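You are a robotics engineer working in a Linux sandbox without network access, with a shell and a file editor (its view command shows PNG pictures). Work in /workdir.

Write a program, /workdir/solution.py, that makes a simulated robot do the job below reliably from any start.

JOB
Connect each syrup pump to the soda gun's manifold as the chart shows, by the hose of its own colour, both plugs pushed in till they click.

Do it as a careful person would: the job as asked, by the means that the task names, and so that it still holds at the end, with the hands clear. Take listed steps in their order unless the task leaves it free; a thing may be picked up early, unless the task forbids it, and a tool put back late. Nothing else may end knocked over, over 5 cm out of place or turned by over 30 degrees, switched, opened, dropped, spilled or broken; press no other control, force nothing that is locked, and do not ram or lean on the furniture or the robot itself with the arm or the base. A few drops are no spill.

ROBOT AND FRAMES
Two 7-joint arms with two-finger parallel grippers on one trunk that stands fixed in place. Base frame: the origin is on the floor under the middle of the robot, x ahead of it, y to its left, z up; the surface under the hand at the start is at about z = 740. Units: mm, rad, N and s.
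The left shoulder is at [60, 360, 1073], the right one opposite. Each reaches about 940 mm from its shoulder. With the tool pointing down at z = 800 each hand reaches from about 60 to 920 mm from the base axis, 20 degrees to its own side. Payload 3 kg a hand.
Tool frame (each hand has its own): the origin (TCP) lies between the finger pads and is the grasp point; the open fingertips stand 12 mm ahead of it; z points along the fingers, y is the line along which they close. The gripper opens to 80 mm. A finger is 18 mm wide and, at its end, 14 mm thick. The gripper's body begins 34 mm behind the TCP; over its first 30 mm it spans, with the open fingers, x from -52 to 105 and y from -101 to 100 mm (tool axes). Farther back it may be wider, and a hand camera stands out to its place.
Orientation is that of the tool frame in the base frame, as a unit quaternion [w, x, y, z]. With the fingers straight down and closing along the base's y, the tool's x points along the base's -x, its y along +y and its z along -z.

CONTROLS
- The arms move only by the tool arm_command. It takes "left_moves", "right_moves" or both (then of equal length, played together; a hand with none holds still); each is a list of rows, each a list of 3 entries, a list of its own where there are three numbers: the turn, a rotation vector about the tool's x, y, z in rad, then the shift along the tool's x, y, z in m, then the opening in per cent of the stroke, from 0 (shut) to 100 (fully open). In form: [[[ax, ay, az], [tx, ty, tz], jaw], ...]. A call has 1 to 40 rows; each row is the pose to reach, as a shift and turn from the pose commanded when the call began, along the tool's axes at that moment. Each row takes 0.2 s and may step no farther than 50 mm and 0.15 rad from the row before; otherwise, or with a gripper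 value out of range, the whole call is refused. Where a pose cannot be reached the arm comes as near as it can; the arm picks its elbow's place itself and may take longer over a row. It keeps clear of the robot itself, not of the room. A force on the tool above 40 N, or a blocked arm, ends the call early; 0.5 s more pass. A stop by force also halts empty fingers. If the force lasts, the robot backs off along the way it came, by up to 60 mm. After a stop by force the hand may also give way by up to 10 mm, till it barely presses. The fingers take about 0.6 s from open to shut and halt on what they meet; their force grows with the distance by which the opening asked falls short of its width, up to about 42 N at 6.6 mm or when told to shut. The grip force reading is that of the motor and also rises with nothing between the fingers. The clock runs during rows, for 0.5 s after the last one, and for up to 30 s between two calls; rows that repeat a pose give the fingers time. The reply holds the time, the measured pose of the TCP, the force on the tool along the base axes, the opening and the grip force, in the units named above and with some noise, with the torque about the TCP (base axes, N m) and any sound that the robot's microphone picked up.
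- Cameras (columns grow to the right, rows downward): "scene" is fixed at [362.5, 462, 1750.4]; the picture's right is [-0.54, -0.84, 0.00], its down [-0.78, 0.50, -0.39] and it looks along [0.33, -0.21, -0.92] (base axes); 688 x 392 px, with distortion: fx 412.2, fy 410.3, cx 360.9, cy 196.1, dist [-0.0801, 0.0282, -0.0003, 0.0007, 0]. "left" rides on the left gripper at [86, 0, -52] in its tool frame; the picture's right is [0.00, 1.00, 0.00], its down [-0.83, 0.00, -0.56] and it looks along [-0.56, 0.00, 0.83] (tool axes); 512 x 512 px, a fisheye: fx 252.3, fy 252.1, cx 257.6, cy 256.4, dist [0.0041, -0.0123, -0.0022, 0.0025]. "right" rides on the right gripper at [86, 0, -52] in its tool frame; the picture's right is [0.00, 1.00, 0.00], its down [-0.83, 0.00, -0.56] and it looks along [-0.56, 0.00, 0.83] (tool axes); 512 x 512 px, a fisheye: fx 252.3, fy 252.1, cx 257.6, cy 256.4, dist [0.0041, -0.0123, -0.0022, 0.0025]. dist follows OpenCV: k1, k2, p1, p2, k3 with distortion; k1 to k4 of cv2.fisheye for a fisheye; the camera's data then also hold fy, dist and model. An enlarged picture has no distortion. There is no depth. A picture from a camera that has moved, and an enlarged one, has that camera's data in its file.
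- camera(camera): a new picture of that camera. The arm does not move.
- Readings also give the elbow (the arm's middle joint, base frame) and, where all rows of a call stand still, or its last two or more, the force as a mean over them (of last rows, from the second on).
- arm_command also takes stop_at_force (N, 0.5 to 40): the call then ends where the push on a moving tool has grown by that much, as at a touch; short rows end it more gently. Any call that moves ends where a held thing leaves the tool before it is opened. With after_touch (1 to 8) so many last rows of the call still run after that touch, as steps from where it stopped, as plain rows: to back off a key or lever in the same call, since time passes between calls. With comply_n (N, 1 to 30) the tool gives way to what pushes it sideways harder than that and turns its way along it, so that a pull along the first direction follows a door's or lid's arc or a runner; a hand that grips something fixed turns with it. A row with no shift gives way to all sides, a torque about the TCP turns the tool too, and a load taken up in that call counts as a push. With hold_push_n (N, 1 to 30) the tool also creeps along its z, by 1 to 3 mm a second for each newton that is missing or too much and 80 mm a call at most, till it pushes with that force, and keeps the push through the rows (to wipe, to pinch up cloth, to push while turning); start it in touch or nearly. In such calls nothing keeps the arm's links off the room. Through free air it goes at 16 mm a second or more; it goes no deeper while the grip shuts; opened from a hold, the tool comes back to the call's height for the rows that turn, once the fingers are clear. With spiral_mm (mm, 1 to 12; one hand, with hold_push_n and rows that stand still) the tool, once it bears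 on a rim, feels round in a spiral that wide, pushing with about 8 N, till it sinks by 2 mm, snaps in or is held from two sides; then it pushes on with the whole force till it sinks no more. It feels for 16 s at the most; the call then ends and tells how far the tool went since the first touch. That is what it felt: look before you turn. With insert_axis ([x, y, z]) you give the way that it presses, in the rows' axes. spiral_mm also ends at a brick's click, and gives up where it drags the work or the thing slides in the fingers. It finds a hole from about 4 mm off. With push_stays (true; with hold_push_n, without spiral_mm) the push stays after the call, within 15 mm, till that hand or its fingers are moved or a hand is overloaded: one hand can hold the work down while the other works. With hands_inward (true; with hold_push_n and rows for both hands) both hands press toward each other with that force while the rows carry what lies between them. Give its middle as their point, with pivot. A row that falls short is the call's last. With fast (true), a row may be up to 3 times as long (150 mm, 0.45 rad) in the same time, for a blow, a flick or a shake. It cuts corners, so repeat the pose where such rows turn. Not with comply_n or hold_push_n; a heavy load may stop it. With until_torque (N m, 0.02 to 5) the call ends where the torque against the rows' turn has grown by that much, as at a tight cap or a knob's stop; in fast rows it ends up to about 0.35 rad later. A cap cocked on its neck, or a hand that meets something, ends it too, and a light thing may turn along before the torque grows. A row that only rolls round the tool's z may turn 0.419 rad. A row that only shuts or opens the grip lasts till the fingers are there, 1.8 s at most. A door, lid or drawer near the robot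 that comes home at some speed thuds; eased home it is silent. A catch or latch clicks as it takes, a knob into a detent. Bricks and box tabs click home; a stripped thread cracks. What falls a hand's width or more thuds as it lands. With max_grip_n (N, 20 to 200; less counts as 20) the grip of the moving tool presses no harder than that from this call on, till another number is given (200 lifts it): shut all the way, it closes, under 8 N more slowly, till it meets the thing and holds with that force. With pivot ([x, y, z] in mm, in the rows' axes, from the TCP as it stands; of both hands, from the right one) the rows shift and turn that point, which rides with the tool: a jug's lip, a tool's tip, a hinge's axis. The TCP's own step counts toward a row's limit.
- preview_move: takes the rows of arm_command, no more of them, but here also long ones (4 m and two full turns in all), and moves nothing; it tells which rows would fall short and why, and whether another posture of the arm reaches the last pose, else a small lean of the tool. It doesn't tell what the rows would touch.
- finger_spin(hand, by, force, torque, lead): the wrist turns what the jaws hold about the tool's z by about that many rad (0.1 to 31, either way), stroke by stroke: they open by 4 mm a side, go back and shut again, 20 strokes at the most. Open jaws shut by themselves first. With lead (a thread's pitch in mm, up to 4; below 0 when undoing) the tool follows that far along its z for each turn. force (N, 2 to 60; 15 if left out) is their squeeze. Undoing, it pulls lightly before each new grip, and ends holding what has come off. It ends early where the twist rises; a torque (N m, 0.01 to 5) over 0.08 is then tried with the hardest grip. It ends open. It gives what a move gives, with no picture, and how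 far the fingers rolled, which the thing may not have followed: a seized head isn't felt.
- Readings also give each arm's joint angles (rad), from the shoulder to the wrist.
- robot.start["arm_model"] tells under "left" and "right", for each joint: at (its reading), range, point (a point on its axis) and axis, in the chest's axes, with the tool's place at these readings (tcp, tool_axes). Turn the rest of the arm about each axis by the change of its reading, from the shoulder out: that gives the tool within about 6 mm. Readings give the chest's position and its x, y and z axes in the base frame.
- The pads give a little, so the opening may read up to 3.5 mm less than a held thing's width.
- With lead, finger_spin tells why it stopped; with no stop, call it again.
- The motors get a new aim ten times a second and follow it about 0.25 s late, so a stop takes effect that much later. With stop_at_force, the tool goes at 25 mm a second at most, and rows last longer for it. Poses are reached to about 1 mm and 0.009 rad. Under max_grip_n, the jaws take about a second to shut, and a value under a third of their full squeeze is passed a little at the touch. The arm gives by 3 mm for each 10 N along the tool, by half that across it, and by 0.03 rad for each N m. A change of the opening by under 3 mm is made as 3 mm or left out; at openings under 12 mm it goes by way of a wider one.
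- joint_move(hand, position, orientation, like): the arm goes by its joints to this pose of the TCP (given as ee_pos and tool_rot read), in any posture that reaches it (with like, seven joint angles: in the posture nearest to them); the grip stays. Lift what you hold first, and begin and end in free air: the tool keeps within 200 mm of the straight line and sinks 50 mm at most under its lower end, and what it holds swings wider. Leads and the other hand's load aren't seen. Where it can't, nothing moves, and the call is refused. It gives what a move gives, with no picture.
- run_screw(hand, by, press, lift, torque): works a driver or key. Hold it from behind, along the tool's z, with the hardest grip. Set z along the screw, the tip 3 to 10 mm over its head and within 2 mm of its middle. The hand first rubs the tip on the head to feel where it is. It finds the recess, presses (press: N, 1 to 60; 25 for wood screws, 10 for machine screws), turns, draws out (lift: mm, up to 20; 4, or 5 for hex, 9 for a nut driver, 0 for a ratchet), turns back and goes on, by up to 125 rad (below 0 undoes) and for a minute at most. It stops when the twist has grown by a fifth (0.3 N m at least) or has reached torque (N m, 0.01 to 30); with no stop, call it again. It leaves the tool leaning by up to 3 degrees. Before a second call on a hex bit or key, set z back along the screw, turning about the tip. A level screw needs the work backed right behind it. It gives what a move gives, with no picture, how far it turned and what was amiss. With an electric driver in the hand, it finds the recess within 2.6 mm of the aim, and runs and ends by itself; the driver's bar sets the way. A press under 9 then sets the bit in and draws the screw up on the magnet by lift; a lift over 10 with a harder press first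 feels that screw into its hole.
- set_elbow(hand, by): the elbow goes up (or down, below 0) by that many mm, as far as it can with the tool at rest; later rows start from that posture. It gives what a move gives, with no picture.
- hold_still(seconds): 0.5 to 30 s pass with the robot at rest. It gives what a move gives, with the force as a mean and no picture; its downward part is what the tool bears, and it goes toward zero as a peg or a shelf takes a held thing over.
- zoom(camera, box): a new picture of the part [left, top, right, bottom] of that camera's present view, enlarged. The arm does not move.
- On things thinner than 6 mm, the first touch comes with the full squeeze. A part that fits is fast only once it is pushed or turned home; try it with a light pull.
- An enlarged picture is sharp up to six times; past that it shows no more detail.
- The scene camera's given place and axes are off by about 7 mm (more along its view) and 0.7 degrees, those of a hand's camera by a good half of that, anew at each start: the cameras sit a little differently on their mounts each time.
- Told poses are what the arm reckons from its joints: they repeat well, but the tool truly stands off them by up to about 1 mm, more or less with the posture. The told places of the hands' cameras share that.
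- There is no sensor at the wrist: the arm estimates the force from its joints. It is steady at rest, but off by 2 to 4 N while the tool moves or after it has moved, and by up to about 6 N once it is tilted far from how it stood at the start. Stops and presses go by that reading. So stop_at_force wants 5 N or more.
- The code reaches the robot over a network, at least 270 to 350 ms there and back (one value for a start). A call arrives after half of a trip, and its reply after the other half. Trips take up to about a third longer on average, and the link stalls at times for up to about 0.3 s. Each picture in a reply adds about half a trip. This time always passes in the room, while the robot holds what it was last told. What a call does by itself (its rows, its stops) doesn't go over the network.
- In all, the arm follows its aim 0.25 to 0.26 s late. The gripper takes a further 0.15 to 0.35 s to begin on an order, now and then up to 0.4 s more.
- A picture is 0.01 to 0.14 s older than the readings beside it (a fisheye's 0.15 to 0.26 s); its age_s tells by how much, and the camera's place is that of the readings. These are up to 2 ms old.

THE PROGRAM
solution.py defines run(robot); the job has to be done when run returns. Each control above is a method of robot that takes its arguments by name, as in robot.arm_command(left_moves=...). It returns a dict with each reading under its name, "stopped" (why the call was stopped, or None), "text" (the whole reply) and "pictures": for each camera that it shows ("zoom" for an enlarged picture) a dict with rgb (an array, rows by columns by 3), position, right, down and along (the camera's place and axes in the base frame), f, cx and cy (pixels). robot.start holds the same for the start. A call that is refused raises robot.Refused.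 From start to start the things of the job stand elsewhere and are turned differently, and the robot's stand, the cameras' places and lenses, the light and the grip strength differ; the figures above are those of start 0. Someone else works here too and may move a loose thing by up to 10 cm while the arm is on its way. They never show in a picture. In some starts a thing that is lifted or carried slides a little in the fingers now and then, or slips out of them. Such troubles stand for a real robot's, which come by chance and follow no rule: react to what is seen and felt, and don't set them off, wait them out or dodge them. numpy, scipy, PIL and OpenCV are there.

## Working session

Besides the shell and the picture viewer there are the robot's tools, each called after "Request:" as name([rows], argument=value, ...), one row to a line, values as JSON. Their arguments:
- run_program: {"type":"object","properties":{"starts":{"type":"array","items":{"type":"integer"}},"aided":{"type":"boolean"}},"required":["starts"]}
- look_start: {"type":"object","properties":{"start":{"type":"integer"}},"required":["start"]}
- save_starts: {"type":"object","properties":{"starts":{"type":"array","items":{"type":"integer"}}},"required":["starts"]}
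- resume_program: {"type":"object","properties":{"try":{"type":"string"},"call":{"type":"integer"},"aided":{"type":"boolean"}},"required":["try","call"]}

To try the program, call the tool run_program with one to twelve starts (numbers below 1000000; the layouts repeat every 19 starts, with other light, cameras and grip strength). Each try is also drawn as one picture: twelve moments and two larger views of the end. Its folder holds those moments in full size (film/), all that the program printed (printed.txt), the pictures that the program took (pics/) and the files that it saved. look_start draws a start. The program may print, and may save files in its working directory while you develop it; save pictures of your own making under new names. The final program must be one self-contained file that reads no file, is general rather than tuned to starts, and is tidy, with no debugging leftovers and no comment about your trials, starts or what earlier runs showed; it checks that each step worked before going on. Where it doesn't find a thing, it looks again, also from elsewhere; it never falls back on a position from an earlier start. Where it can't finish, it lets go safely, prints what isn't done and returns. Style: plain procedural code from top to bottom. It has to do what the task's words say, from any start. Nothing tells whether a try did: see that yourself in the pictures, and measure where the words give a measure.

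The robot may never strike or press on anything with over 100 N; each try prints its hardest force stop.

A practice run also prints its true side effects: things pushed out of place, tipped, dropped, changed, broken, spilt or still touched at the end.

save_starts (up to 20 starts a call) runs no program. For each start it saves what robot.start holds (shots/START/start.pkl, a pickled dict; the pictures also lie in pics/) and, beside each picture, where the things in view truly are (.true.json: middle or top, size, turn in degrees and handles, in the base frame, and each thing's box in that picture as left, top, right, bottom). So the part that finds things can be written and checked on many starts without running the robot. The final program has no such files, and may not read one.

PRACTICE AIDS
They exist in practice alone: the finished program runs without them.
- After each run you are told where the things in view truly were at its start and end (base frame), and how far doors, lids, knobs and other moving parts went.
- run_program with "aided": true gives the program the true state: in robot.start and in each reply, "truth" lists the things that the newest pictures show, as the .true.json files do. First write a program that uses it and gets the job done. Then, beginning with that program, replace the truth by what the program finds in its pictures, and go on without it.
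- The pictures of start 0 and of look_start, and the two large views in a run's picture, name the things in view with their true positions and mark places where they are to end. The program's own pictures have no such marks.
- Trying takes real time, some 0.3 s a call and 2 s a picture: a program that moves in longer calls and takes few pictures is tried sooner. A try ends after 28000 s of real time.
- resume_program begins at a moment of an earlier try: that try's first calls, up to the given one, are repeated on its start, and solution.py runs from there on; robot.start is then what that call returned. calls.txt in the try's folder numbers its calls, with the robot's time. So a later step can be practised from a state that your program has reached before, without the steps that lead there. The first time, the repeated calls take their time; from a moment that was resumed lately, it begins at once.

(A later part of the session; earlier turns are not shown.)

Request:
run_program(starts=[304,305,306,307,308,313,314,316,317,318,319,322], aided=false)

```text
start 304: the program ran to its end; ended at 805 s after 375 calls; force stops 0; side effects: none; picture: runs/020_start304/film.png
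truly, at the start (base frame, mm): red hose middle [690.0, 201.0, 744.0]; red hose plug middle [654.0, 451.0, 748.0], turned 8.0 degrees; red hose plug middle [726.0, -49.0, 748.0], turned -172.0 degrees; yellow hose middle [508.0, 312.0, 744.0]; yellow hose plug middle [517.0, 565.0, 748.0], turned -2.0 degrees; yellow hose plug middle [500.0, 59.0, 748.0], turned 178.0 degrees; green hose middle [728.0, 289.0, 744.0]; green hose plug middle [713.0, 542.0, 748.0], turned 4.0 degrees; green hose plug middle [744.0, 37.0, 748.0], turned -176.0 degrees; blue hose middle [524.0, 221.0, 744.0]; blue hose plug middle [544.0, 474.0, 748.0], turned -4.0 degrees; blue hose plug middle [505.0, -31.0, 748.0], turned 176.0 degrees; white hose middle [615.0, 224.0, 744.0]; white hose plug middle [587.0, 476.0, 748.0], turned 6.0 degrees; white hose plug middle [642.0, -27.0, 748.0], turned -174.0 degrees; steel cube middle [560.0, -135.0, 752.0], turned -84.0 degrees
truly, at the end (base frame, mm): red hose middle [666.0, 342.0, 769.0]; red hose plug middle [768.0, 508.0, 790.0], turned -89.0 degrees; red hose plug middle [768.0, 176.0, 790.0], turned -91.0 degrees; yellow hose middle [648.0, 340.0, 770.0]; yellow hose plug middle [768.0, 464.0, 790.0], turned -90.0 degrees; yellow hose plug middle [768.0, 215.0, 790.0], turned -90.0 degrees; green hose middle [665.0, 258.0, 765.0]; green hose plug middle [768.0, 420.0, 790.0], turned -89.0 degrees; green hose plug middle [768.0, 95.0, 790.0], turned -90.0 degrees; blue hose middle [662.0, 216.0, 774.0]; blue hose plug middle [768.0, 376.0, 790.0], turned -90.0 degrees; blue hose plug middle [768.0, 55.0, 790.0], turned -91.0 degrees; white hose middle [642.0, 232.0, 764.0]; white hose plug middle [768.0, 332.0, 790.0], turned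 -90.0 degrees; white hose plug middle [768.0, 135.0, 790.0], turned -90.0 degrees; soda gun middle [912.0, 219.0, 757.0], turned -90.0 degrees
All five hoses are connected.

start 305: the program ran to its end; ended at 876 s after 398 calls; force stops 0; side effects: none; picture: runs/020_start305/film.png
truly, at the start (base frame, mm): red hose middle [723.0, 210.0, 744.0]; red hose plug middle [720.0, 463.0, 748.0], turned 1.0 degrees; red hose plug middle [729.0, -43.0, 748.0], turned -176.0 degrees; yellow hose middle [469.0, 254.0, 744.0]; yellow hose plug middle [469.0, 507.0, 748.0], turned 0.0 degrees; yellow hose plug middle [470.0, 1.0, 748.0], turned -180.0 degrees; green hose middle [743.0, 309.0, 744.0]; green hose plug middle [745.0, 562.0, 748.0], turned -1.0 degrees; green hose plug middle [758.0, 57.0, 748.0], turned -172.0 degrees; blue hose middle [660.0, 268.0, 744.0]; blue hose plug middle [654.0, 521.0, 748.0], turned 1.0 degrees; blue hose plug middle [666.0, 15.0, 748.0], turned -179.0 degrees; white hose middle [568.0, 298.0, 744.0]; white hose plug middle [556.0, 551.0, 748.0], turned 3.0 degrees; white hose plug middle [580.0, 46.0, 748.0], turned -177.0 degrees; steel cube middle [502.0, -135.0, 752.0], turned -94.0 degrees
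truly, at the end (base frame, mm): red hose middle [667.0, 342.0, 770.0]; red hose plug middle [768.0, 508.0, 790.0], turned -90.0 degrees; red hose plug middle [768.0, 175.0, 790.0], turned -90.0 degrees; yellow hose middle [647.0, 340.0, 771.0]; yellow hose plug middle [768.0, 464.0, 790.0], turned -90.0 degrees; yellow hose plug middle [768.0, 215.0, 790.0], turned -90.0 degrees; green hose middle [665.0, 258.0, 765.0]; green hose plug middle [768.0, 420.0, 790.0], turned -90.0 degrees; green hose plug middle [768.0, 95.0, 789.0], turned -90.0 degrees; blue hose middle [663.0, 216.0, 770.0]; blue hose plug middle [768.0, 376.0, 790.0], turned -90.0 degrees; blue hose plug middle [768.0, 55.0, 790.0], turned -90.0 degrees; white hose middle [641.0, 231.0, 766.0]; white hose plug middle [768.0, 332.0, 789.0], turned -90.0 degrees; white hose plug middle [768.0, 135.0, 790.0], turned -90.0 degrees; soda gun middle [912.0, 219.0, 757.0], turned -90.0 degrees
All five hoses are connected.

start 306: the program ran to its end; ended at 867 s after 410 calls; force stops 0; side effects: none; picture: runs/020_start306/film.png
truly, at the start (base frame, mm): red hose middle [562.0, 139.0, 746.0]; red hose plug middle [621.0, 384.0, 749.0], turned -20.0 degrees; red hose plug middle [527.0, -111.0, 748.0], turned 172.0 degrees; yellow hose middle [429.0, 239.0, 744.0]; yellow hose plug middle [426.0, 492.0, 748.0], turned 1.0 degrees; yellow hose plug middle [432.0, -14.0, 748.0], turned -179.0 degrees; green hose middle [642.0, 189.0, 745.0]; green hose plug middle [659.0, 438.0, 748.0], turned 4.0 degrees; green hose plug middle [575.0, -53.0, 748.0], turned 158.0 degrees; blue hose middle [500.0, 248.0, 744.0]; blue hose plug middle [492.0, 500.0, 748.0], turned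 2.0 degrees; blue hose plug middle [508.0, -5.0, 748.0], turned -178.0 degrees; white hose middle [620.0, 153.0, 744.0]; white hose plug middle [541.0, 394.0, 748.0], turned 18.0 degrees; white hose plug middle [695.0, -88.0, 748.0], turned -164.0 degrees; steel cap middle [575.0, -175.0, 752.0], turned 90.0 degrees
truly, at the end (base frame, mm): red hose middle [616.0, 292.0, 769.0]; red hose plug middle [718.0, 457.0, 790.0], turned -88.0 degrees; red hose plug middle [718.0, 125.0, 790.0], turned -90.0 degrees; yellow hose middle [598.0, 290.0, 770.0]; yellow hose plug middle [718.0, 414.0, 790.0], turned -90.0 degrees; yellow hose plug middle [718.0, 165.0, 790.0], turned -90.0 degrees; green hose middle [615.0, 208.0, 765.0]; green hose plug middle [718.0, 370.0, 790.0], turned -89.0 degrees; green hose plug middle [718.0, 45.0, 790.0], turned -91.0 degrees; blue hose middle [612.0, 166.0, 774.0]; blue hose plug middle [718.0, 326.0, 790.0], turned -90.0 degrees; blue hose plug middle [718.0, 5.0, 790.0], turned -90.0 degrees; white hose middle [592.0, 182.0, 765.0]; white hose plug middle [718.0, 282.0, 790.0], turned -90.0 degrees; white hose plug middle [718.0, 85.0, 790.0], turned -90.0 degrees; soda gun middle [862.0, 169.0, 757.0], turned -90.0 degrees
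All five hoses are connected.

start 307: the program ran to its end; ended at 785 s after 363 calls; force stops 0; side effects: none; picture: runs/020_start307/film.png
truly, at the start (base frame, mm): red hose middle [634.0, 189.0, 744.0]; red hose plug middle [627.0, 442.0, 748.0], turned 2.0 degrees; red hose plug middle [641.0, -63.0, 748.0], turned -178.0 degrees; yellow hose middle [512.0, 201.0, 744.0]; yellow hose plug middle [509.0, 454.0, 748.0], turned 1.0 degrees; yellow hose plug middle [514.0, -52.0, 748.0], turned -179.0 degrees; green hose middle [674.0, 192.0, 744.0]; green hose plug middle [666.0, 445.0, 748.0], turned 2.0 degrees; green hose plug middle [683.0, -61.0, 748.0], turned -178.0 degrees; blue hose middle [552.0, 219.0, 744.0]; blue hose plug middle [550.0, 472.0, 748.0], turned 0.0 degrees; blue hose plug middle [553.0, -34.0, 748.0], turned -180.0 degrees; white hose middle [586.0, 199.0, 744.0]; white hose plug middle [583.0, 452.0, 748.0], turned 1.0 degrees; white hose plug middle [588.0, -54.0, 748.0], turned -179.0 degrees; steel cap middle [625.0, -175.0, 752.0], turned 90.0 degrees
truly, at the end (base frame, mm): red hose middle [667.0, 292.0, 770.0]; red hose plug middle [768.0, 458.0, 790.0], turned -90.0 degrees; red hose plug middle [768.0, 125.0, 790.0], turned -90.0 degrees; yellow hose middle [647.0, 290.0, 770.0]; yellow hose plug middle [768.0, 414.0, 789.0], turned -90.0 degrees; yellow hose plug middle [768.0, 165.0, 790.0], turned -90.0 degrees; green hose middle [665.0, 209.0, 765.0]; green hose plug middle [768.0, 370.0, 790.0], turned -89.0 degrees; green hose plug middle [768.0, 45.0, 790.0], turned -90.0 degrees; blue hose middle [661.0, 166.0, 774.0]; blue hose plug middle [768.0, 326.0, 790.0], turned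 -90.0 degrees; blue hose plug middle [768.0, 5.0, 790.0], turned -91.0 degrees; white hose middle [642.0, 181.0, 765.0]; white hose plug middle [768.0, 282.0, 790.0], turned -90.0 degrees; white hose plug middle [768.0, 85.0, 790.0], turned -90.0 degrees; soda gun middle [912.0, 169.0, 757.0], turned -90.0 degrees
All five hoses are connected.

start 308: the program ran to its end; ended at 947 s after 441 calls; force stops 0; side effects: none; picture: runs/020_start308/film.png
truly, at the start (base frame, mm): red hose middle [647.0, 213.0, 746.0]; red hose plug middle [603.0, 461.0, 749.0], turned 14.0 degrees; red hose plug middle [684.0, -37.0, 748.0], turned -172.0 degrees; yellow hose middle [410.0, 192.0, 744.0]; yellow hose plug middle [425.0, 444.0, 748.0], turned -3.0 degrees; yellow hose plug middle [396.0, -61.0, 748.0], turned 177.0 degrees; green hose middle [624.0, 285.0, 745.0]; green hose plug middle [625.0, 536.0, 749.0], turned -3.0 degrees; green hose plug middle [611.0, 33.0, 748.0], turned 172.0 degrees; blue hose middle [443.0, 309.0, 744.0]; blue hose plug middle [440.0, 562.0, 748.0], turned 1.0 degrees; blue hose plug middle [446.0, 56.0, 748.0], turned -179.0 degrees; white hose middle [514.0, 292.0, 744.0]; white hose plug middle [536.0, 544.0, 748.0], turned -5.0 degrees; white hose plug middle [491.0, 40.0, 748.0], turned 175.0 degrees; cobbler shaker middle [705.0, -125.0, 790.0], turned 90.0 degrees
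truly, at the end (base frame, mm): red hose middle [567.0, 342.0, 770.0]; red hose plug middle [668.0, 508.0, 790.0], turned -89.0 degrees; red hose plug middle [668.0, 175.0, 790.0], turned -92.0 degrees; yellow hose middle [547.0, 341.0, 772.0]; yellow hose plug middle [668.0, 464.0, 790.0], turned -90.0 degrees; yellow hose plug middle [668.0, 215.0, 789.0], turned -90.0 degrees; green hose middle [564.0, 258.0, 764.0]; green hose plug middle [668.0, 420.0, 789.0], turned -92.0 degrees; green hose plug middle [668.0, 95.0, 790.0], turned -90.0 degrees; blue hose middle [562.0, 216.0, 774.0]; blue hose plug middle [668.0, 376.0, 790.0], turned -90.0 degrees; blue hose plug middle [668.0, 55.0, 790.0], turned -90.0 degrees; white hose middle [542.0, 232.0, 764.0]; white hose plug middle [668.0, 332.0, 790.0], turned -90.0 degrees; white hose plug middle [668.0, 135.0, 790.0], turned -90.0 degrees; red napkin middle [593.0, -412.0, 765.0], its own corners [[586.0, -438.0, 744.0], [658.0, -489.0, 749.0], [610.0, -468.0, 754.0], [541.0, -335.0, 774.0]], 18% lying open
All five hoses are connected.

start 313: the program ran to its end; ended at 988 s after 450 calls; force stops 0; side effects: none; picture: runs/020_start313/film.png
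truly, at the start (base frame, mm): red hose middle [419.0, 236.0, 744.0]; red hose plug middle [472.0, 484.0, 748.0], turned -12.0 degrees; red hose plug middle [366.0, -11.0, 748.0], turned 170.0 degrees; yellow hose middle [347.0, 334.0, 744.0]; yellow hose plug middle [350.0, 588.0, 748.0], turned -1.0 degrees; yellow hose plug middle [344.0, 82.0, 748.0], turned 179.0 degrees; green hose middle [544.0, 247.0, 744.0]; green hose plug middle [583.0, 496.0, 748.0], turned -1.0 degrees; green hose plug middle [491.0, 1.0, 748.0], turned 171.0 degrees; blue hose middle [406.0, 341.0, 746.0]; blue hose plug middle [405.0, 593.0, 748.0], turned -2.0 degrees; blue hose plug middle [445.0, 93.0, 749.0], turned -162.0 degrees; white hose middle [526.0, 356.0, 746.0]; white hose plug middle [490.0, 604.0, 749.0], turned 2.0 degrees; white hose plug middle [616.0, 123.0, 749.0], turned -149.0 degrees; steel cube middle [410.0, -85.0, 752.0], turned -84.0 degrees
truly, at the end (base frame, mm): red hose middle [515.0, 392.0, 773.0]; red hose plug middle [618.0, 558.0, 790.0], turned -89.0 degrees; red hose plug middle [618.0, 225.0, 790.0], turned -90.0 degrees; yellow hose middle [497.0, 391.0, 773.0]; yellow hose plug middle [618.0, 514.0, 789.0], turned -90.0 degrees; yellow hose plug middle [618.0, 265.0, 790.0], turned -90.0 degrees; green hose middle [515.0, 308.0, 765.0]; green hose plug middle [618.0, 470.0, 790.0], turned -90.0 degrees; green hose plug middle [618.0, 145.0, 790.0], turned -90.0 degrees; blue hose middle [511.0, 266.0, 772.0]; blue hose plug middle [618.0, 426.0, 789.0], turned -89.0 degrees; blue hose plug middle [618.0, 106.0, 790.0], turned -91.0 degrees; white hose middle [492.0, 282.0, 763.0]; white hose plug middle [618.0, 382.0, 790.0], turned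 -90.0 degrees; white hose plug middle [618.0, 185.0, 790.0], turned -90.0 degrees; red napkin middle [543.0, -361.0, 765.0], its own corners [[536.0, -388.0, 744.0], [608.0, -439.0, 749.0], [560.0, -418.0, 754.0], [491.0, -285.0, 774.0]], 18% lying open
All five hoses are connected.

start 314: the program ran to its end; ended at 991 s after 468 calls; force stops 0; side effects: none; picture: runs/020_start314/film.png
truly, at the start (base frame, mm): red hose middle [629.0, 154.0, 744.0]; red hose plug middle [592.0, 404.0, 748.0], turned 8.0 degrees; red hose plug middle [681.0, -94.0, 748.0], turned -167.0 degrees; yellow hose middle [460.0, 233.0, 744.0]; yellow hose plug middle [454.0, 486.0, 748.0], turned 1.0 degrees; yellow hose plug middle [466.0, -20.0, 748.0], turned -179.0 degrees; green hose middle [652.0, 255.0, 745.0]; green hose plug middle [659.0, 508.0, 748.0], turned 0.0 degrees; green hose plug middle [638.0, 2.0, 749.0], turned 177.0 degrees; blue hose middle [495.0, 147.0, 744.0]; blue hose plug middle [514.0, 399.0, 748.0], turned -4.0 degrees; blue hose plug middle [476.0, -106.0, 748.0], turned 176.0 degrees; white hose middle [550.0, 200.0, 744.0]; white hose plug middle [554.0, 453.0, 748.0], turned -1.0 degrees; white hose plug middle [547.0, -53.0, 748.0], turned 179.0 degrees; cobbler shaker middle [755.0, -175.0, 790.0], turned 90.0 degrees
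truly, at the end (base frame, mm): red hose middle [616.0, 292.0, 768.0]; red hose plug middle [718.0, 458.0, 789.0], turned -89.0 degrees; red hose plug middle [718.0, 125.0, 790.0], turned -91.0 degrees; yellow hose middle [598.0, 290.0, 770.0]; yellow hose plug middle [718.0, 414.0, 790.0], turned -90.0 degrees; yellow hose plug middle [718.0, 165.0, 790.0], turned -90.0 degrees; green hose middle [615.0, 208.0, 765.0]; green hose plug middle [718.0, 370.0, 790.0], turned -90.0 degrees; green hose plug middle [718.0, 45.0, 790.0], turned -90.0 degrees; blue hose middle [611.0, 166.0, 774.0]; blue hose plug middle [718.0, 326.0, 790.0], turned -90.0 degrees; blue hose plug middle [718.0, 5.0, 790.0], turned -91.0 degrees; white hose middle [592.0, 183.0, 765.0]; white hose plug middle [718.0, 282.0, 790.0], turned -90.0 degrees; white hose plug middle [718.0, 85.0, 790.0], turned -90.0 degrees; soda gun middle [862.0, 169.0, 757.0], turned -90.0 degrees
All five hoses are connected.

start 316: the program ran to its end; ended at 963 s after 451 calls; force stops 1, the hardest at 43 N; side effects: none; picture: runs/020_start316/film.png
truly, at the start (base frame, mm): red hose middle [693.0, 249.0, 744.0]; red hose plug middle [742.0, 498.0, 748.0], turned -11.0 degrees; red hose plug middle [647.0, 0.0, 748.0], turned 172.0 degrees; yellow hose middle [487.0, 173.0, 744.0]; yellow hose plug middle [497.0, 426.0, 748.0], turned -2.0 degrees; yellow hose plug middle [477.0, -80.0, 748.0], turned 178.0 degrees; green hose middle [708.0, 314.0, 749.0]; green hose plug middle [661.0, 561.0, 749.0], turned -164.0 degrees; green hose plug middle [707.0, 63.0, 748.0], turned -6.0 degrees; blue hose middle [532.0, 193.0, 744.0]; blue hose plug middle [530.0, 446.0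, 748.0], turned 0.0 degrees; blue hose plug middle [533.0, -60.0, 748.0], turned -180.0 degrees; white hose middle [587.0, 217.0, 744.0]; white hose plug middle [589.0, 470.0, 748.0], turned 0.0 degrees; white hose plug middle [585.0, -36.0, 748.0], turned 180.0 degrees; steel cap middle [625.0, -125.0, 752.0], turned 90.0 degrees
truly, at the end (base frame, mm): red hose middle [666.0, 342.0, 769.0]; red hose plug middle [768.0, 508.0, 789.0], turned -89.0 degrees; red hose plug middle [768.0, 175.0, 790.0], turned -91.0 degrees; yellow hose middle [647.0, 339.0, 770.0]; yellow hose plug middle [768.0, 464.0, 790.0], turned -90.0 degrees; yellow hose plug middle [768.0, 215.0, 789.0], turned -90.0 degrees; green hose middle [665.0, 256.0, 768.0]; green hose plug middle [768.0, 420.0, 790.0], turned 91.0 degrees; green hose plug middle [768.0, 95.0, 790.0], turned 90.0 degrees; blue hose middle [661.0, 216.0, 775.0]; blue hose plug middle [768.0, 376.0, 790.0], turned -89.0 degrees; blue hose plug middle [768.0, 55.0, 790.0], turned -91.0 degrees; white hose middle [642.0, 231.0, 765.0]; white hose plug middle [768.0, 332.0, 790.0], turned -90.0 degrees; white hose plug middle [768.0, 135.0, 790.0], turned -90.0 degrees; soda gun middle [912.0, 219.0, 757.0], turned -90.0 degrees
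All five hoses are connected.

start 317: the program ran to its end; ended at 766 s after 350 calls; force stops 0; side effects: none; picture: runs/020_start317/film.png
truly, at the start (base frame, mm): red hose middle [641.0, 223.0, 744.0]; red hose plug middle [644.0, 476.0, 748.0], turned 4.0 degrees; red hose plug middle [634.0, -29.0, 748.0], turned -177.0 degrees; yellow hose middle [495.0, 149.0, 744.0]; yellow hose plug middle [497.0, 402.0, 748.0], turned 0.0 degrees; yellow hose plug middle [494.0, -104.0, 748.0], turned 180.0 degrees; green hose middle [713.0, 207.0, 744.0]; green hose plug middle [682.0, 458.0, 748.0], turned 7.0 degrees; green hose plug middle [745.0, -44.0, 748.0], turned -173.0 degrees; blue hose middle [522.0, 236.0, 744.0]; blue hose plug middle [508.0, 489.0, 748.0], turned 3.0 degrees; blue hose plug middle [535.0, -17.0, 748.0], turned -177.0 degrees; white hose middle [638.0, 182.0, 746.0]; white hose plug middle [577.0, 428.0, 748.0], turned 15.0 degrees; white hose plug middle [704.0, -61.0, 748.0], turned -162.0 degrees; steel cube middle [502.0, -185.0, 752.0], turned -94.0 degrees
truly, at the end (base frame, mm): red hose middle [669.0, 285.0, 768.0]; red hose plug middle [768.0, 458.0, 790.0], turned -89.0 degrees; red hose plug middle [768.0, 125.0, 790.0], turned -91.0 degrees; yellow hose middle [647.0, 289.0, 771.0]; yellow hose plug middle [768.0, 414.0, 790.0], turned -90.0 degrees; yellow hose plug middle [768.0, 165.0, 790.0], turned -90.0 degrees; green hose middle [666.0, 207.0, 763.0]; green hose plug middle [768.0, 370.0, 790.0], turned -89.0 degrees; green hose plug middle [768.0, 45.0, 790.0], turned -90.0 degrees; blue hose middle [661.0, 166.0, 774.0]; blue hose plug middle [768.0, 326.0, 790.0], turned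 -89.0 degrees; blue hose plug middle [768.0, 5.0, 790.0], turned -90.0 degrees; white hose middle [651.0, 215.0, 765.0]; white hose plug middle [768.0, 282.0, 790.0], turned -91.0 degrees; white hose plug middle [768.0, 85.0, 790.0], turned -90.0 degrees; soda gun middle [912.0, 169.0, 757.0], turned -90.0 degrees
All five hoses are connected.

start 318: the program ran to its end; ended at 1135 s after 543 calls; force stops 0; side effects: none; picture: runs/020_start318/film.png
truly, at the start (base frame, mm): red hose middle [582.0, 255.0, 744.0]; red hose plug middle [669.0, 492.0, 748.0], turned -22.0 degrees; red hose plug middle [536.0, 8.0, 748.0], turned 179.0 degrees; yellow hose middle [415.0, 312.0, 744.0]; yellow hose plug middle [413.0, 566.0, 748.0], turned 0.0 degrees; yellow hose plug middle [417.0, 60.0, 748.0], turned -180.0 degrees; green hose middle [607.0, 231.0, 746.0]; green hose plug middle [575.0, 482.0, 748.0], turned 7.0 degrees; green hose plug middle [636.0, -20.0, 748.0], turned -175.0 degrees; blue hose middle [470.0, 178.0, 746.0]; blue hose plug middle [444.0, 429.0, 748.0], turned 7.0 degrees; blue hose plug middle [482.0, -75.0, 748.0], turned -180.0 degrees; white hose middle [476.0, 260.0, 744.0]; white hose plug middle [503.0, 512.0, 748.0], turned -5.0 degrees; white hose plug middle [438.0, 10.0, 748.0], turned 171.0 degrees; cobbler shaker middle [705.0, -125.0, 790.0], turned 90.0 degrees
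truly, at the end (base frame, mm): red hose middle [567.0, 342.0, 769.0]; red hose plug middle [668.0, 508.0, 790.0], turned -89.0 degrees; red hose plug middle [668.0, 175.0, 790.0], turned -91.0 degrees; yellow hose middle [547.0, 340.0, 770.0]; yellow hose plug middle [668.0, 464.0, 790.0], turned -90.0 degrees; yellow hose plug middle [667.0, 215.0, 789.0], turned -90.0 degrees; green hose middle [565.0, 258.0, 764.0]; green hose plug middle [668.0, 420.0, 790.0], turned -89.0 degrees; green hose plug middle [668.0, 95.0, 790.0], turned -90.0 degrees; blue hose middle [563.0, 216.0, 769.0]; blue hose plug middle [668.0, 376.0, 790.0], turned -90.0 degrees; blue hose plug middle [668.0, 55.0, 790.0], turned -91.0 degrees; white hose middle [542.0, 230.0, 766.0]; white hose plug middle [668.0, 332.0, 790.0], turned -90.0 degrees; white hose plug middle [668.0, 135.0, 790.0], turned -90.0 degrees; red napkin middle [593.0, -412.0, 765.0], its own corners [[586.0, -438.0, 744.0], [658.0, -489.0, 749.0], [610.0, -468.0, 754.0], [541.0, -335.0, 774.0]], 18% lying open
All five hoses are connected.

start 319: the program ran to its end; ended at 897 s after 416 calls; force stops 0; side effects: none; picture: runs/020_start319/film.png
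truly, at the start (base frame, mm): red hose middle [634.0, 133.0, 747.0]; red hose plug middle [703.0, 375.0, 749.0], turned 170.0 degrees; red hose plug middle [531.0, -97.0, 749.0], turned -26.0 degrees; yellow hose middle [436.0, 145.0, 744.0]; yellow hose plug middle [446.0, 398.0, 748.0], turned -2.0 degrees; yellow hose plug middle [426.0, -108.0, 748.0], turned 178.0 degrees; green hose middle [603.0, 175.0, 745.0]; green hose plug middle [598.0, 428.0, 750.0], turned 179.0 degrees; green hose plug middle [624.0, -77.0, 750.0], turned 7.0 degrees; blue hose middle [498.0, 212.0, 744.0]; blue hose plug middle [509.0, 465.0, 748.0], turned -3.0 degrees; blue hose plug middle [487.0, -41.0, 748.0], turned 178.0 degrees; white hose middle [545.0, 232.0, 744.0]; white hose plug middle [555.0, 485.0, 748.0], turned -2.0 degrees; white hose plug middle [535.0, -21.0, 748.0], turned 178.0 degrees; steel cube middle [452.0, -185.0, 752.0], turned -94.0 degrees
truly, at the end (base frame, mm): red hose middle [616.0, 291.0, 767.0]; red hose plug middle [718.0, 458.0, 790.0], turned 91.0 degrees; red hose plug middle [718.0, 125.0, 790.0], turned 89.0 degrees; yellow hose middle [598.0, 290.0, 770.0]; yellow hose plug middle [718.0, 414.0, 790.0], turned -90.0 degrees; yellow hose plug middle [718.0, 165.0, 790.0], turned -90.0 degrees; green hose middle [614.0, 208.0, 769.0]; green hose plug middle [718.0, 370.0, 790.0], turned 91.0 degrees; green hose plug middle [718.0, 46.0, 790.0], turned 89.0 degrees; blue hose middle [612.0, 167.0, 775.0]; blue hose plug middle [718.0, 326.0, 790.0], turned -90.0 degrees; blue hose plug middle [718.0, 5.0, 790.0], turned -90.0 degrees; white hose middle [591.0, 183.0, 765.0]; white hose plug middle [718.0, 282.0, 790.0], turned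 -90.0 degrees; white hose plug middle [718.0, 85.0, 790.0], turned -90.0 degrees; soda gun middle [862.0, 169.0, 757.0], turned -90.0 degrees
All five hoses are connected.

start 322: the program ran to its end; ended at 929 s after 449 calls; force stops 0; side effects: none; picture: runs/020_start322/film.png
truly, at the start (base frame, mm): red hose middle [595.0, 229.0, 744.0]; red hose plug middle [592.0, 482.0, 748.0], turned 2.0 degrees; red hose plug middle [591.0, -24.0, 748.0], turned 178.0 degrees; yellow hose middle [458.0, 135.0, 744.0]; yellow hose plug middle [456.0, 389.0, 748.0], turned 1.0 degrees; yellow hose plug middle [460.0, -117.0, 748.0], turned -180.0 degrees; green hose middle [650.0, 256.0, 744.0]; green hose plug middle [607.0, 505.0, 748.0], turned 8.0 degrees; green hose plug middle [674.0, 5.0, 748.0], turned 179.0 degrees; blue hose middle [517.0, 141.0, 744.0]; blue hose plug middle [516.0, 393.0, 748.0], turned 0.0 degrees; blue hose plug middle [517.0, -113.0, 748.0], turned -180.0 degrees; white hose middle [624.0, 151.0, 747.0]; white hose plug middle [697.0, 390.0, 749.0], turned -27.0 degrees; white hose plug middle [608.0, -100.0, 748.0], turned -180.0 degrees; strainer top middle [660.0, -175.0, 767.0], turned 90.0 degrees
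truly, at the end (base frame, mm): red hose middle [615.0, 292.0, 771.0]; red hose plug middle [718.0, 458.0, 790.0], turned -89.0 degrees; red hose plug middle [718.0, 125.0, 790.0], turned -91.0 degrees; yellow hose middle [597.0, 290.0, 772.0]; yellow hose plug middle [718.0, 414.0, 789.0], turned -90.0 degrees; yellow hose plug middle [718.0, 165.0, 789.0], turned -90.0 degrees; green hose middle [615.0, 208.0, 764.0]; green hose plug middle [718.0, 370.0, 790.0], turned -90.0 degrees; green hose plug middle [718.0, 45.0, 789.0], turned -91.0 degrees; blue hose middle [611.0, 166.0, 774.0]; blue hose plug middle [718.0, 326.0, 790.0], turned -89.0 degrees; blue hose plug middle [718.0, 5.0, 789.0], turned -90.0 degrees; white hose middle [592.0, 182.0, 763.0]; white hose plug middle [718.0, 282.0, 790.0], turned -90.0 degrees; white hose plug middle [718.0, 85.0, 790.0], turned -90.0 degrees; soda gun middle [862.0, 169.0, 757.0], turned -90.0 degrees
All five hoses are connected.
```

```bash
cd /workdir && cmp solution.py prog.py && echo same && grep -nE "open\(|pickle|truth|DEV|import |print\(" solution.py; ls runs/020_start316 runs/020_start316/film; ls runs/020_start316/pics | tail -4; head -3 runs/020_start316/calls.txt | cut -c1-250; grep -nE "limit|43 N" runs/020_start316/calls.txt runs/020_start316/printed.txt | cut -c1-300 | head; python3 - <<'P'
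import ast,re
s=open('/workdir/solution.py').read(); t=ast.parse(s)
names=[n.name for n in t.body if isinstance(n,ast.FunctionDef)]+[x.id for n in t.body if isinstance(n,ast.Assign) for tg in n.targets for x in ast.walk(tg) if isinstance(x,ast.Name)]
print('unused:',[n for n in names if len(re.findall(r'\b'+n+r'\b',s))<2])
P
```

```text
same
8:from itertools import islice, product
10:import cv2
11:import numpy as np
12:from scipy import ndimage, sparse
13:from scipy.optimize import least_squares, linear_sum_assignment
14:from scipy.sparse.csgraph import dijkstra
15:from scipy.spatial.transform import Rotation
1337:        print('Stopped:', trouble)
1341:    print('Not connected: ' + ', '.join(undone) if undone else 'All five hoses are connected.')
runs/020_start316:
calls.txt
film
film.png
pics
printed.txt
solution.py

runs/020_start316/film:
00_0s.png
01_46s.png
02_71s.png
03_112s.png
04_164s.png
05_234s.png
06_293s.png
07_407s.png
08_562s.png
09_739s.png
10_825s.png
11_963s.png
501_left.json
501_left.png
503_left.json
503_left.png
1 3.1 s arm_command
2 4.6 s arm_command
3 9.8 s joint_move
unused: ['run']
```

View /workdir/runs/020_start316/film.png

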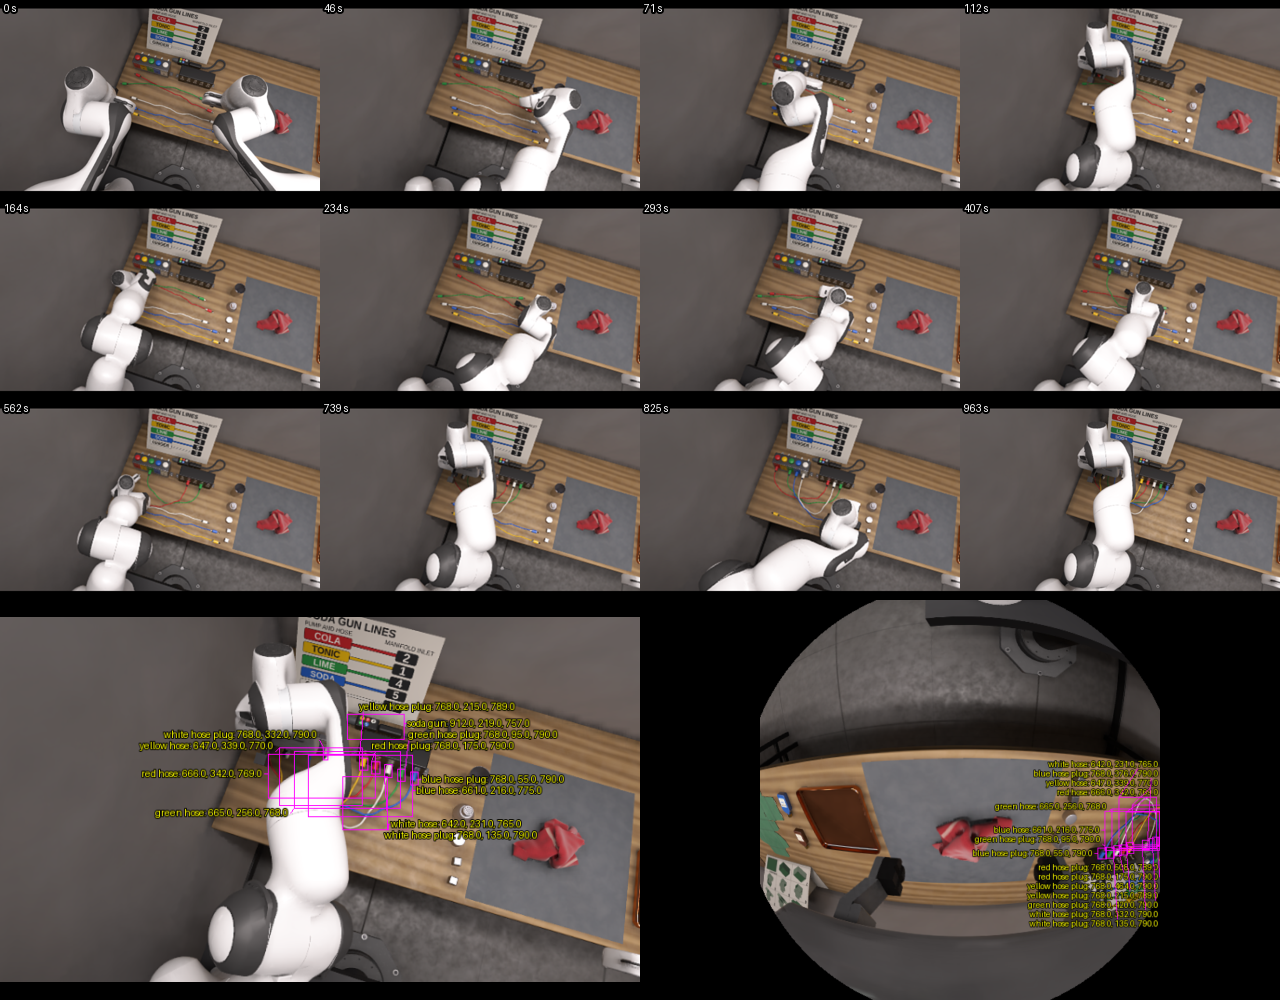

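```bash
cd /workdir && cat > u20.py <<'P'
import glob,re
for d in sorted(glob.glob('runs/019_start19[45]'))+sorted(glob.glob('runs/020_*')):
    s=''.join({'arm_command':'a','joint_move':'J','camera':'C'}.get(l.split()[3],'?') for l in open(d+'/calls.txt'))
    # arm calls that follow each close look (hover) until the next joint move
    print(d[5:],[len(m) for m in re.findall(r'JaC(a+)(?=J)',s)], 'surveys',len(re.findall('JaCaC',s)))
P
python3 u20.py; ./sl2.sh 019_start195 | cut -d'>' -f1 | awk '{printf "%s ",$2}'
```

```text
019_start194 [10, 10, 10, 10, 10, 10, 10, 10, 11, 10, 13, 10, 11, 10, 11, 11, 12, 12, 11, 11, 11] surveys 31
019_start195 [10, 10, 10, 10, 10, 12, 11, 12, 11, 12, 7, 12, 11, 11, 12, 11] surveys 22
020_start304 [10, 10, 10, 10, 10, 11, 11, 11, 12, 11, 11, 11, 10, 11, 17, 11] surveys 23
020_start305 [10, 10, 10, 10, 10, 4, 11, 11, 11, 11, 11, 11, 11, 12, 11, 11] surveys 26
020_start306 [10, 10, 10, 10, 10, 10, 7, 12, 12, 10, 11, 10, 11, 11, 11, 11, 11, 12, 12] surveys 25
020_start307 [10, 10, 10, 10, 10, 12, 11, 11, 10, 11, 7, 12, 11, 12, 11, 12, 11] surveys 22
020_start308 [10, 10, 10, 10, 10, 10, 10, 10, 10, 19, 11, 12, 12, 19, 11, 11, 11, 12, 11] surveys 26
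020_start313 [10, 10, 10, 10, 10, 10, 10, 12, 19, 11, 12, 11, 7, 10, 13, 11, 10, 11, 12, 11] surveys 27
020_start314 [10, 10, 10, 10, 10, 10, 10, 11, 10, 11, 19, 12, 11, 11, 12, 10, 10, 10, 11, 11, 11] surveys 28
020_start316 [10, 10, 10, 10, 12, 7, 7, 10, 11, 12, 11, 12, 11, 10, 10, 10, 11, 12, 11, 12] surveys 28
020_start317 [10, 10, 10, 4, 11, 11, 11, 11, 11, 10, 12, 11, 11, 11, 17] surveys 22
020_start318 [10, 10, 10, 10, 10, 10, 10, 7, 11, 7, 7, 7, 10, 11, 11, 10, 11, 11, 10, 11, 17, 11, 11, 10, 10, 12] surveys 33
020_start319 [10, 10, 10, 10, 10, 12, 10, 12, 18, 18, 11, 18, 12, 11, 10, 10, 11, 11] surveys 24
020_start322 [10, 10, 10, 10, 10, 10, 10, 10, 10, 11, 11, 12, 11, 12, 11, 11, 10, 11, 11, 18] surveys 27
 shift shift shift shift rake shift connect connect connect connect connect slide connect connect connect connect connect 
```

View /workdir/runs/020_start318/film.png

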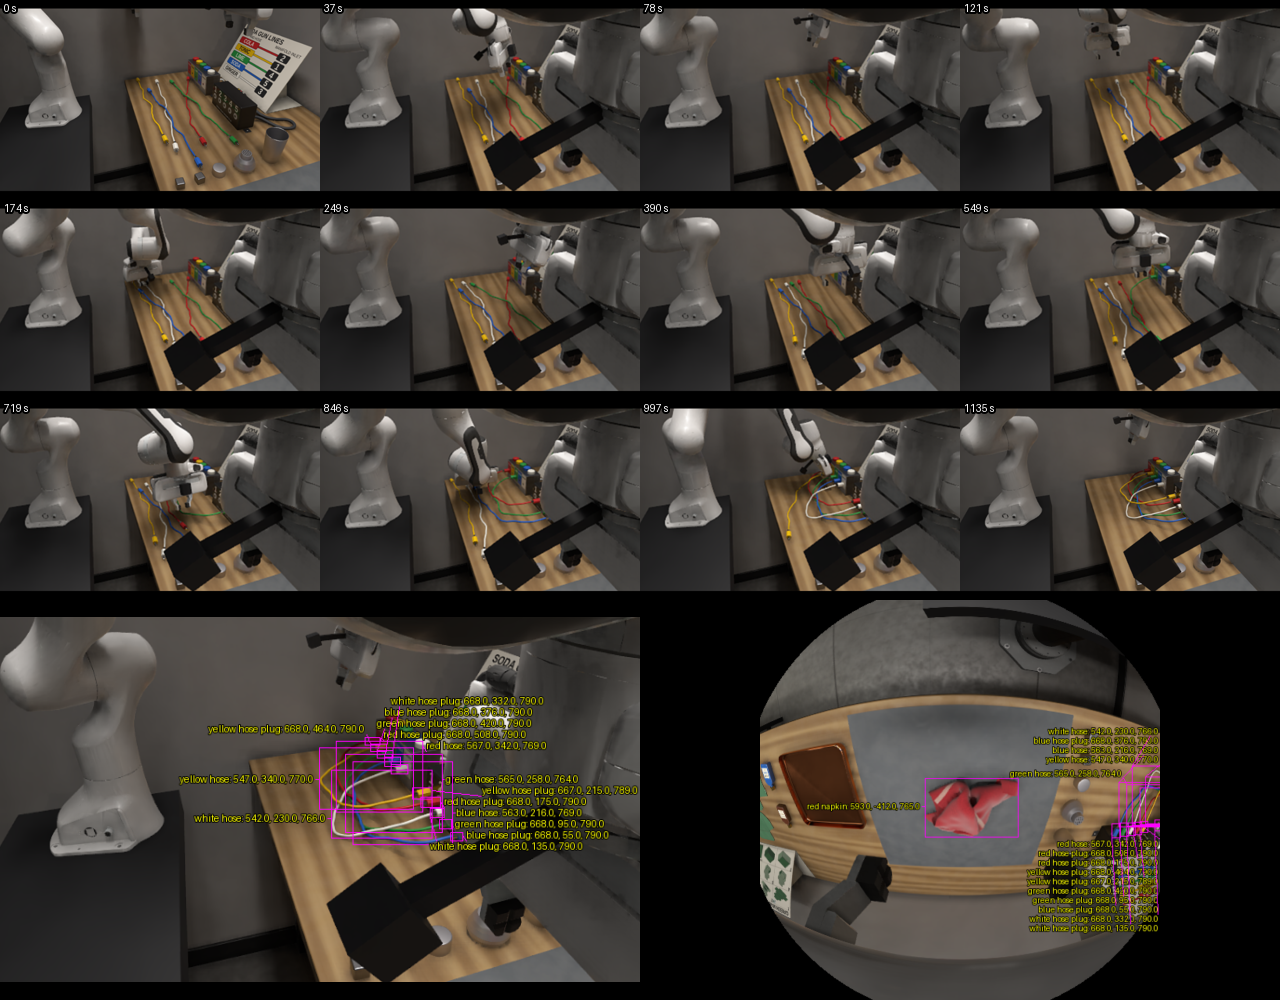

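```bash
cd /workdir && python3 - <<'P'
import glob,re
for d in sorted(glob.glob('runs/013_*'))+sorted(glob.glob('runs/019_*'))+sorted(glob.glob('runs/020_*')):
    L=[l.split() for l in open(d+'/calls.txt')]
    s=''.join({'arm_command':'a','joint_move':'J','camera':'C'}.get(l[3],'?') for l in L)
    t=[float(l[1]) for l in L]
    if d[5:8]=='013': continue
    out=[]
    for m in re.finditer(r'JaC(a{13,})(?=J)',s):
        out.append(f"@{m.start(1)+1} "+' '.join(f'{t[k]-t[k-1]:.1f}' for k in range(m.start(1)+3,m.end(1))))
    print(d[5:],*out,sep='\n     ')
P
diff <(cat src_019/e_act.py) src/e_act.py | head -80
```

```text
019_start194
     @280 5.2 2.7 7.9 1.7 1.4 2.2 2.6 1.6 1.9 1.2
019_start195
019_start196
     @378 5.6 3.3 1.7 1.4 2.4 2.6 1.6 1.4 2.3 1.2 1.7 2.3 2.6 2.1 2.0 1.4
019_start197
019_start198
019_start199
019_start200
     @329 5.6 3.2 1.6 1.5 2.5 2.4 1.7 1.5 1.5 1.5 1.7 2.3 1.5 1.9 1.9
     @375 6.1 2.5 8.9 1.8 1.4 2.2 2.3 1.7 1.4 1.7 1.2 1.6 2.2 1.6 1.9 1.3
019_start201
019_start202
019_start205
     @244 5.1 3.2 1.6 1.4 1.7 2.5 6.2 1.6 1.5 1.2 2.8 1.7 1.9 1.3
019_start206
019_start207
020_start304
     @334 6.0 2.9 1.7 1.4 1.7 2.5 5.8 1.8 1.4 1.3 2.5 1.9 1.8 1.6
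020_start305
020_start306
020_start307
020_start308
     @235 5.2 3.0 1.7 1.4 2.5 2.2 1.6 1.4 1.5 1.2 1.6 2.5 2.6 2.0 1.8 1.2
     @321 5.8 3.2 1.6 1.4 2.2 2.4 1.6 1.5 1.6 1.2 1.6 2.1 2.4 2.1 1.8 1.3
020_start313
     @219 5.6 2.7 4.3 1.7 1.4 2.4 2.5 1.7 1.5 1.4 1.5 1.7 2.5 1.6 2.0 1.3
     @337 5.3 2.8 9.5 1.6 1.5 2.4 2.9 1.4 1.9 1.2
020_start314
     @255 5.3 3.4 1.6 1.5 2.3 2.3 1.7 1.4 1.9 1.5 1.6 2.1 2.6 1.6 1.9 1.2
020_start316
020_start317
     @328 6.1 2.9 1.6 1.5 1.6 2.5 5.6 1.7 1.5 1.2 2.6 2.7 1.9 1.3
020_start318
     @427 6.0 3.0 1.6 1.4 1.6 2.7 6.9 1.6 1.4 1.2 2.5 2.0 2.6 2.0
020_start319
     @209 5.7 2.9 1.6 1.5 2.6 2.4 1.7 1.5 2.1 1.3 1.6 2.6 1.5 1.8 1.3
     @235 5.0 3.2 1.7 1.4 2.5 2.5 1.7 1.4 2.1 1.5 1.7 2.4 2.1 1.8 1.5
     @280 5.0 3.4 1.7 1.5 2.5 2.4 1.6 1.5 1.7 1.5 1.8 2.3 1.5 1.9 1.3
020_start322
     @426 5.7 3.5 1.6 1.4 2.3 2.1 1.6 1.4 1.4 1.4 1.6 2.1 2.3 1.8 1.2
73,74c73,74
<     offsets = np.arange(-30, 31.0)
<     patch = np.r_[at[:2], job['table'] + HOSE_HEIGHT / 2] + offsets[:, None, None] * axes[:, 0] + offsets[:, None] * axes[:, 1]
---
>     middle, offsets = np.r_[at[:2], job['table'] + HOSE_HEIGHT / 2], np.arange(-30, 31.0)
>     patch = middle + offsets[:, None, None] * axes[:, 0] + offsets[:, None] * axes[:, 1]
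188a189
>         x = max(plug['at'][0], job['front'] + EDGE_MARGIN + 15)
190,191c191,192
<         at = [max(plug['at'][0], job['front'] + EDGE_MARGIN + 15), np.clip(y, job['rows'][1, 1] - 200, job['wall'] - 55), plug['at'][2]]
<         plug = dict(plug, at=np.array(at), yaw=90 * outward(plug))
---
>         y = np.clip(y, job['rows'][1, 1] - 200, job['wall'] - 55)
>         plug = dict(plug, at=np.array([x, y, plug['at'][2]]), yaw=90 * outward(plug))
206c207,208
<     if (move(job, way_to_socket(job, key, offset, pose(job)), 0, 25, 1) and holding(job) and enter_socket(job, key, offset)
---
>     arrived = move(job, way_to_socket(job, key, offset, pose(job)), 0, 25, 1) and holding(job)
>     if (arrived and enter_socket(job, key, offset)
226a229,240
> def stand_clear(job):
>     """Lay down whatever is still held and lift the hand out of the way."""
>     if holding(job):
>         at, axes = pose(job)
>         at[0] = min(at[0], job['face'] - LATER_LANE)
>         move(job, [(at, axes)], 0, 20)
>         come_down(job, (np.r_[at[:2], job['table'] + fingertip_drop(PITCH) + 1], axes), 0)
>         let_go(job)
>     at, axes = pose(job)
>     move(job, [(np.r_[at[:2], max(at[2], job['table'] + 220)], axes)], GRIP_OPENING)
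> 
> 
228,234c242,262
<     """Park the right hand, find the sockets, read the chart and measure the counter."""
<     move(job, [(np.array([400.0, -420.0, 1080.0]), pose(job, 'right')[1])], WIDE, hand='right')
<     find_sockets(job)
<     views = overview(job)
<     measure_counter(job, views)
<     touch_counter(job, read_counter(job, views))
<     read_chart(job)
---
>     """Park the right hand, find the sockets, measure the counter and read the chart."""
>     move(job, [(PARKED, pose(job, 'right')[1])], WIDE, hand='right')
>     for attempt in range(len(LOOKOUTS)):
>         if find_sockets(job, attempt):
>             views = overview(job)
>             measure_counter(job, views)
>             touch_counter(job, read_counter(job, views))
>             if read_chart(job):
>                 return
>     raise RuntimeError('the sockets or the chart could not be made out')
> 
> 
> def carry_out(job, step):
>     """Do a step; True if it worked."""
>     action, plug, _, arguments = step
>     job['steps'].append(step)
>     try:
>         return action(job, plug, *arguments)
>     except job['robot'].Refused:
>         stand_clear(job)
>         return False
237a266
>     """Look, choose a step and do it, till every plug has clicked and is seen in its socket."""
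248,251c277
<         if step:
<             action, plug, _, arguments = step
<             job['steps'].append(step)
<         if not step or not action(job, plug, *arguments):
---
>         if not step or not carry_out(job, step):
255,266d280
< def stand_clear(job):
<     """Lay down whatever is still held and lift the hand out of the way."""
<     if holding(job):
<         at, axes = pose(job)
<         at[0] = min(at[0], job['face'] - LATER_LANE)
<         move(job, [(at, axes)], 0, 20)
<         come_down(job, (np.r_[at[:2], job['table'] + fingertip_drop(PITCH) + 1], axes), 0)
<         let_go(job)
```

```bash
cd /workdir && for a in "196 381 394" "200 332 344" "200 378 391"; do set -- $a; echo == $1; awk -v lo=$2 -v hi=$3 '($1+0>=lo && $1+0<=hi){on=1} ($1+0>hi){on=0} on' runs/019_start$1/log.txt | cut -d'|' -f1 | cut -c1-170 | sed 's/ elb [0-9]*//; s/arm_c //'; done
```

```text
== 196
   381  t 814.1 [637.0, 414.2, 796.2] F [0.1, -1.8, 0.5] o 15.7  
   382 [10] t 817.4 [655.0, 414.4, 796.5] F [0.8, -1.7, -1.7] o 15.7 ['stopped in row 12: touch'] 
   383  t 819.1 [654.9, 414.9, 796.4] F [5.4, -10.4, -2.1] o 15.7  
   384  t 820.5 [654.9, 414.5, 796.4] F [0.4, -2.3, 0.7] o 15.7  
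   caught True
   385 [28] t 822.9 [656.6, 414.4, 796.5] F [1.6, -1.4, -1.2] o 15.7 ['stopped in row 8: touch'] 
   386 [35] t 825.5 [658.3, 414.4, 796.6] F [-0.8, -1.6, 1.4] o 15.7 ['stopped in row 8: touch'] 
   push False gap 2.8
   387  t 827.1 [658.3, 414.7, 796.6] F [4.9, -8.5, 0.2] o 15.7  
   388  t 828.5 [658.3, 414.5, 796.6] F [-2.8, -0.5, 2.2] o 15.7  
   caught True
   389  t 830.8 [658.2, 414.4, 796.6] F [0.8, -1.0, -1.1] o 23.8  
   390 [8] t 832.0 [657.1, 415.0, 796.4] F [-0.3, -1.0, -0.2] o 23.8  
   391  t 833.7 [657.0, 414.7, 796.4] F [-1.2, -2.3, -0.6] o 15.7  
   392 [28] t 836.0 [659.1, 414.6, 796.0] F [1.0, -1.5, 0.6] o 15.7 ['stopped in row 8: touch'] 
   393 [35] t 838.6 [661.3, 414.5, 796.2] F [-3.3, -2.9, 1.3] o 15.7 ['heard: snap', 'stopped in row 9: touch'] 
   push True gap -0.2
   394  t 840.7 [661.3, 414.5, 796.2] F [-0.3, -1.0, 0.8] o 23.8  
== 200
   332  t 690.2 [688.6, 457.5, 795.7] F [-1.9, -0.8, -1.0] o 16.0  
   333 [10] t 693.4 [706.2, 457.1, 796.2] F [-1.3, 1.0, -0.7] o 15.8 ['stopped in row 12: touch'] 
   334  t 695.0 [706.1, 457.6, 796.1] F [4.7, -6.5, -0.3] o 15.8  
   335  t 696.5 [706.1, 457.2, 796.1] F [-2.1, 0.2, 3.1] o 15.8  
   caught True
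   336 [28] t 699.0 [708.5, 457.3, 795.9] F [-5.2, 1.2, 4.4] o 15.8 ['stopped in row 8: touch'] 
   337 [35] t 701.4 [710.2, 457.2, 795.7] F [-1.8, 0.5, 4.5] o 15.8 ['stopped in row 8: touch'] 
   push False gap 1.1
   338  t 703.1 [710.2, 457.5, 795.6] F [2.6, -6.6, 2.3] o 15.8  
   339  t 704.6 [710.2, 457.4, 795.6] F [-0.8, 0.9, 2.4] o 15.8  
   caught True
   340  t 706.1 [710.1, 457.4, 795.6] F [-0.9, 0.1, 1.6] o 23.8  
   341 [8] t 707.6 [706.5, 457.3, 795.6] F [0.0, -1.1, 1.5] o 23.8  
   342  t 709.3 [706.6, 457.4, 795.8] F [0.0, -1.0, 1.8] o 16.0  
   343 [28] t 711.6 [709.2, 457.4, 795.7] F [-2.7, -0.8, 0.5] o 16.0 ['heard: snap', 'stopped in row 8: touch'] 
   push True gap 2.1
   344  t 713.1 [710.1, 457.1, 795.7] F [-0.8, -1.8, 1.0] o 24.0  
== 200
   378  t 794.7 [687.9, 283.3, 795.0] F [-1.6, -0.5, 0.1] o 15.8  
   379 [10] t 797.2 [698.2, 283.1, 795.4] F [-0.1, 1.3, 0.6] o 15.6 ['stopped in row 8: touch'] 
   380 [5] t 806.1 [704.9, 281.7, 795.9] F [-0.7, 0.7, -0.2] o 15.6 ['the left tool went since the first touch: [4.1, -0.5, 0.3]', 'stopped in row 2: it san
   381  t 807.9 [704.9, 282.2, 795.8] F [2.8, -8.4, -1.9] o 15.6  
   382  t 809.3 [704.9, 281.9, 795.8] F [-2.0, 0.2, -0.3] o 15.6  
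   caught True
   383 [28] t 811.5 [707.2, 281.7, 796.1] F [-1.6, -0.8, 0.1] o 15.6 ['stopped in row 7: touch'] 
   384 [35] t 813.8 [709.2, 282.0, 795.7] F [-0.3, -0.6, -0.5] o 15.6 ['stopped in row 8: touch'] 
   push False gap 2.2
   385  t 815.5 [709.0, 282.3, 795.4] F [7.7, -9.4, -2.0] o 15.6  
   386  t 816.9 [709.0, 282.2, 795.5] F [-0.7, -1.0, 0.0] o 15.6  
   caught True
   387  t 818.6 [709.0, 282.2, 795.4] F [-1.0, -0.3, 0.1] o 23.6  
   388 [8] t 819.8 [705.8, 282.8, 796.6] F [-0.4, -1.3, 0.1] o 23.6  
   389  t 821.4 [705.8, 282.5, 796.8] F [-0.8, -2.0, 0.2] o 15.8  
   390 [28] t 823.6 [707.8, 282.4, 797.2] F [-1.4, -1.1, -1.0] o 15.6 ['heard: snap', 'stopped in row 7: touch'] 
   push True gap 3.5
   391  t 825.2 [708.0, 283.3, 796.9] F [-0.8, -0.5, -0.4] o 23.6  
```

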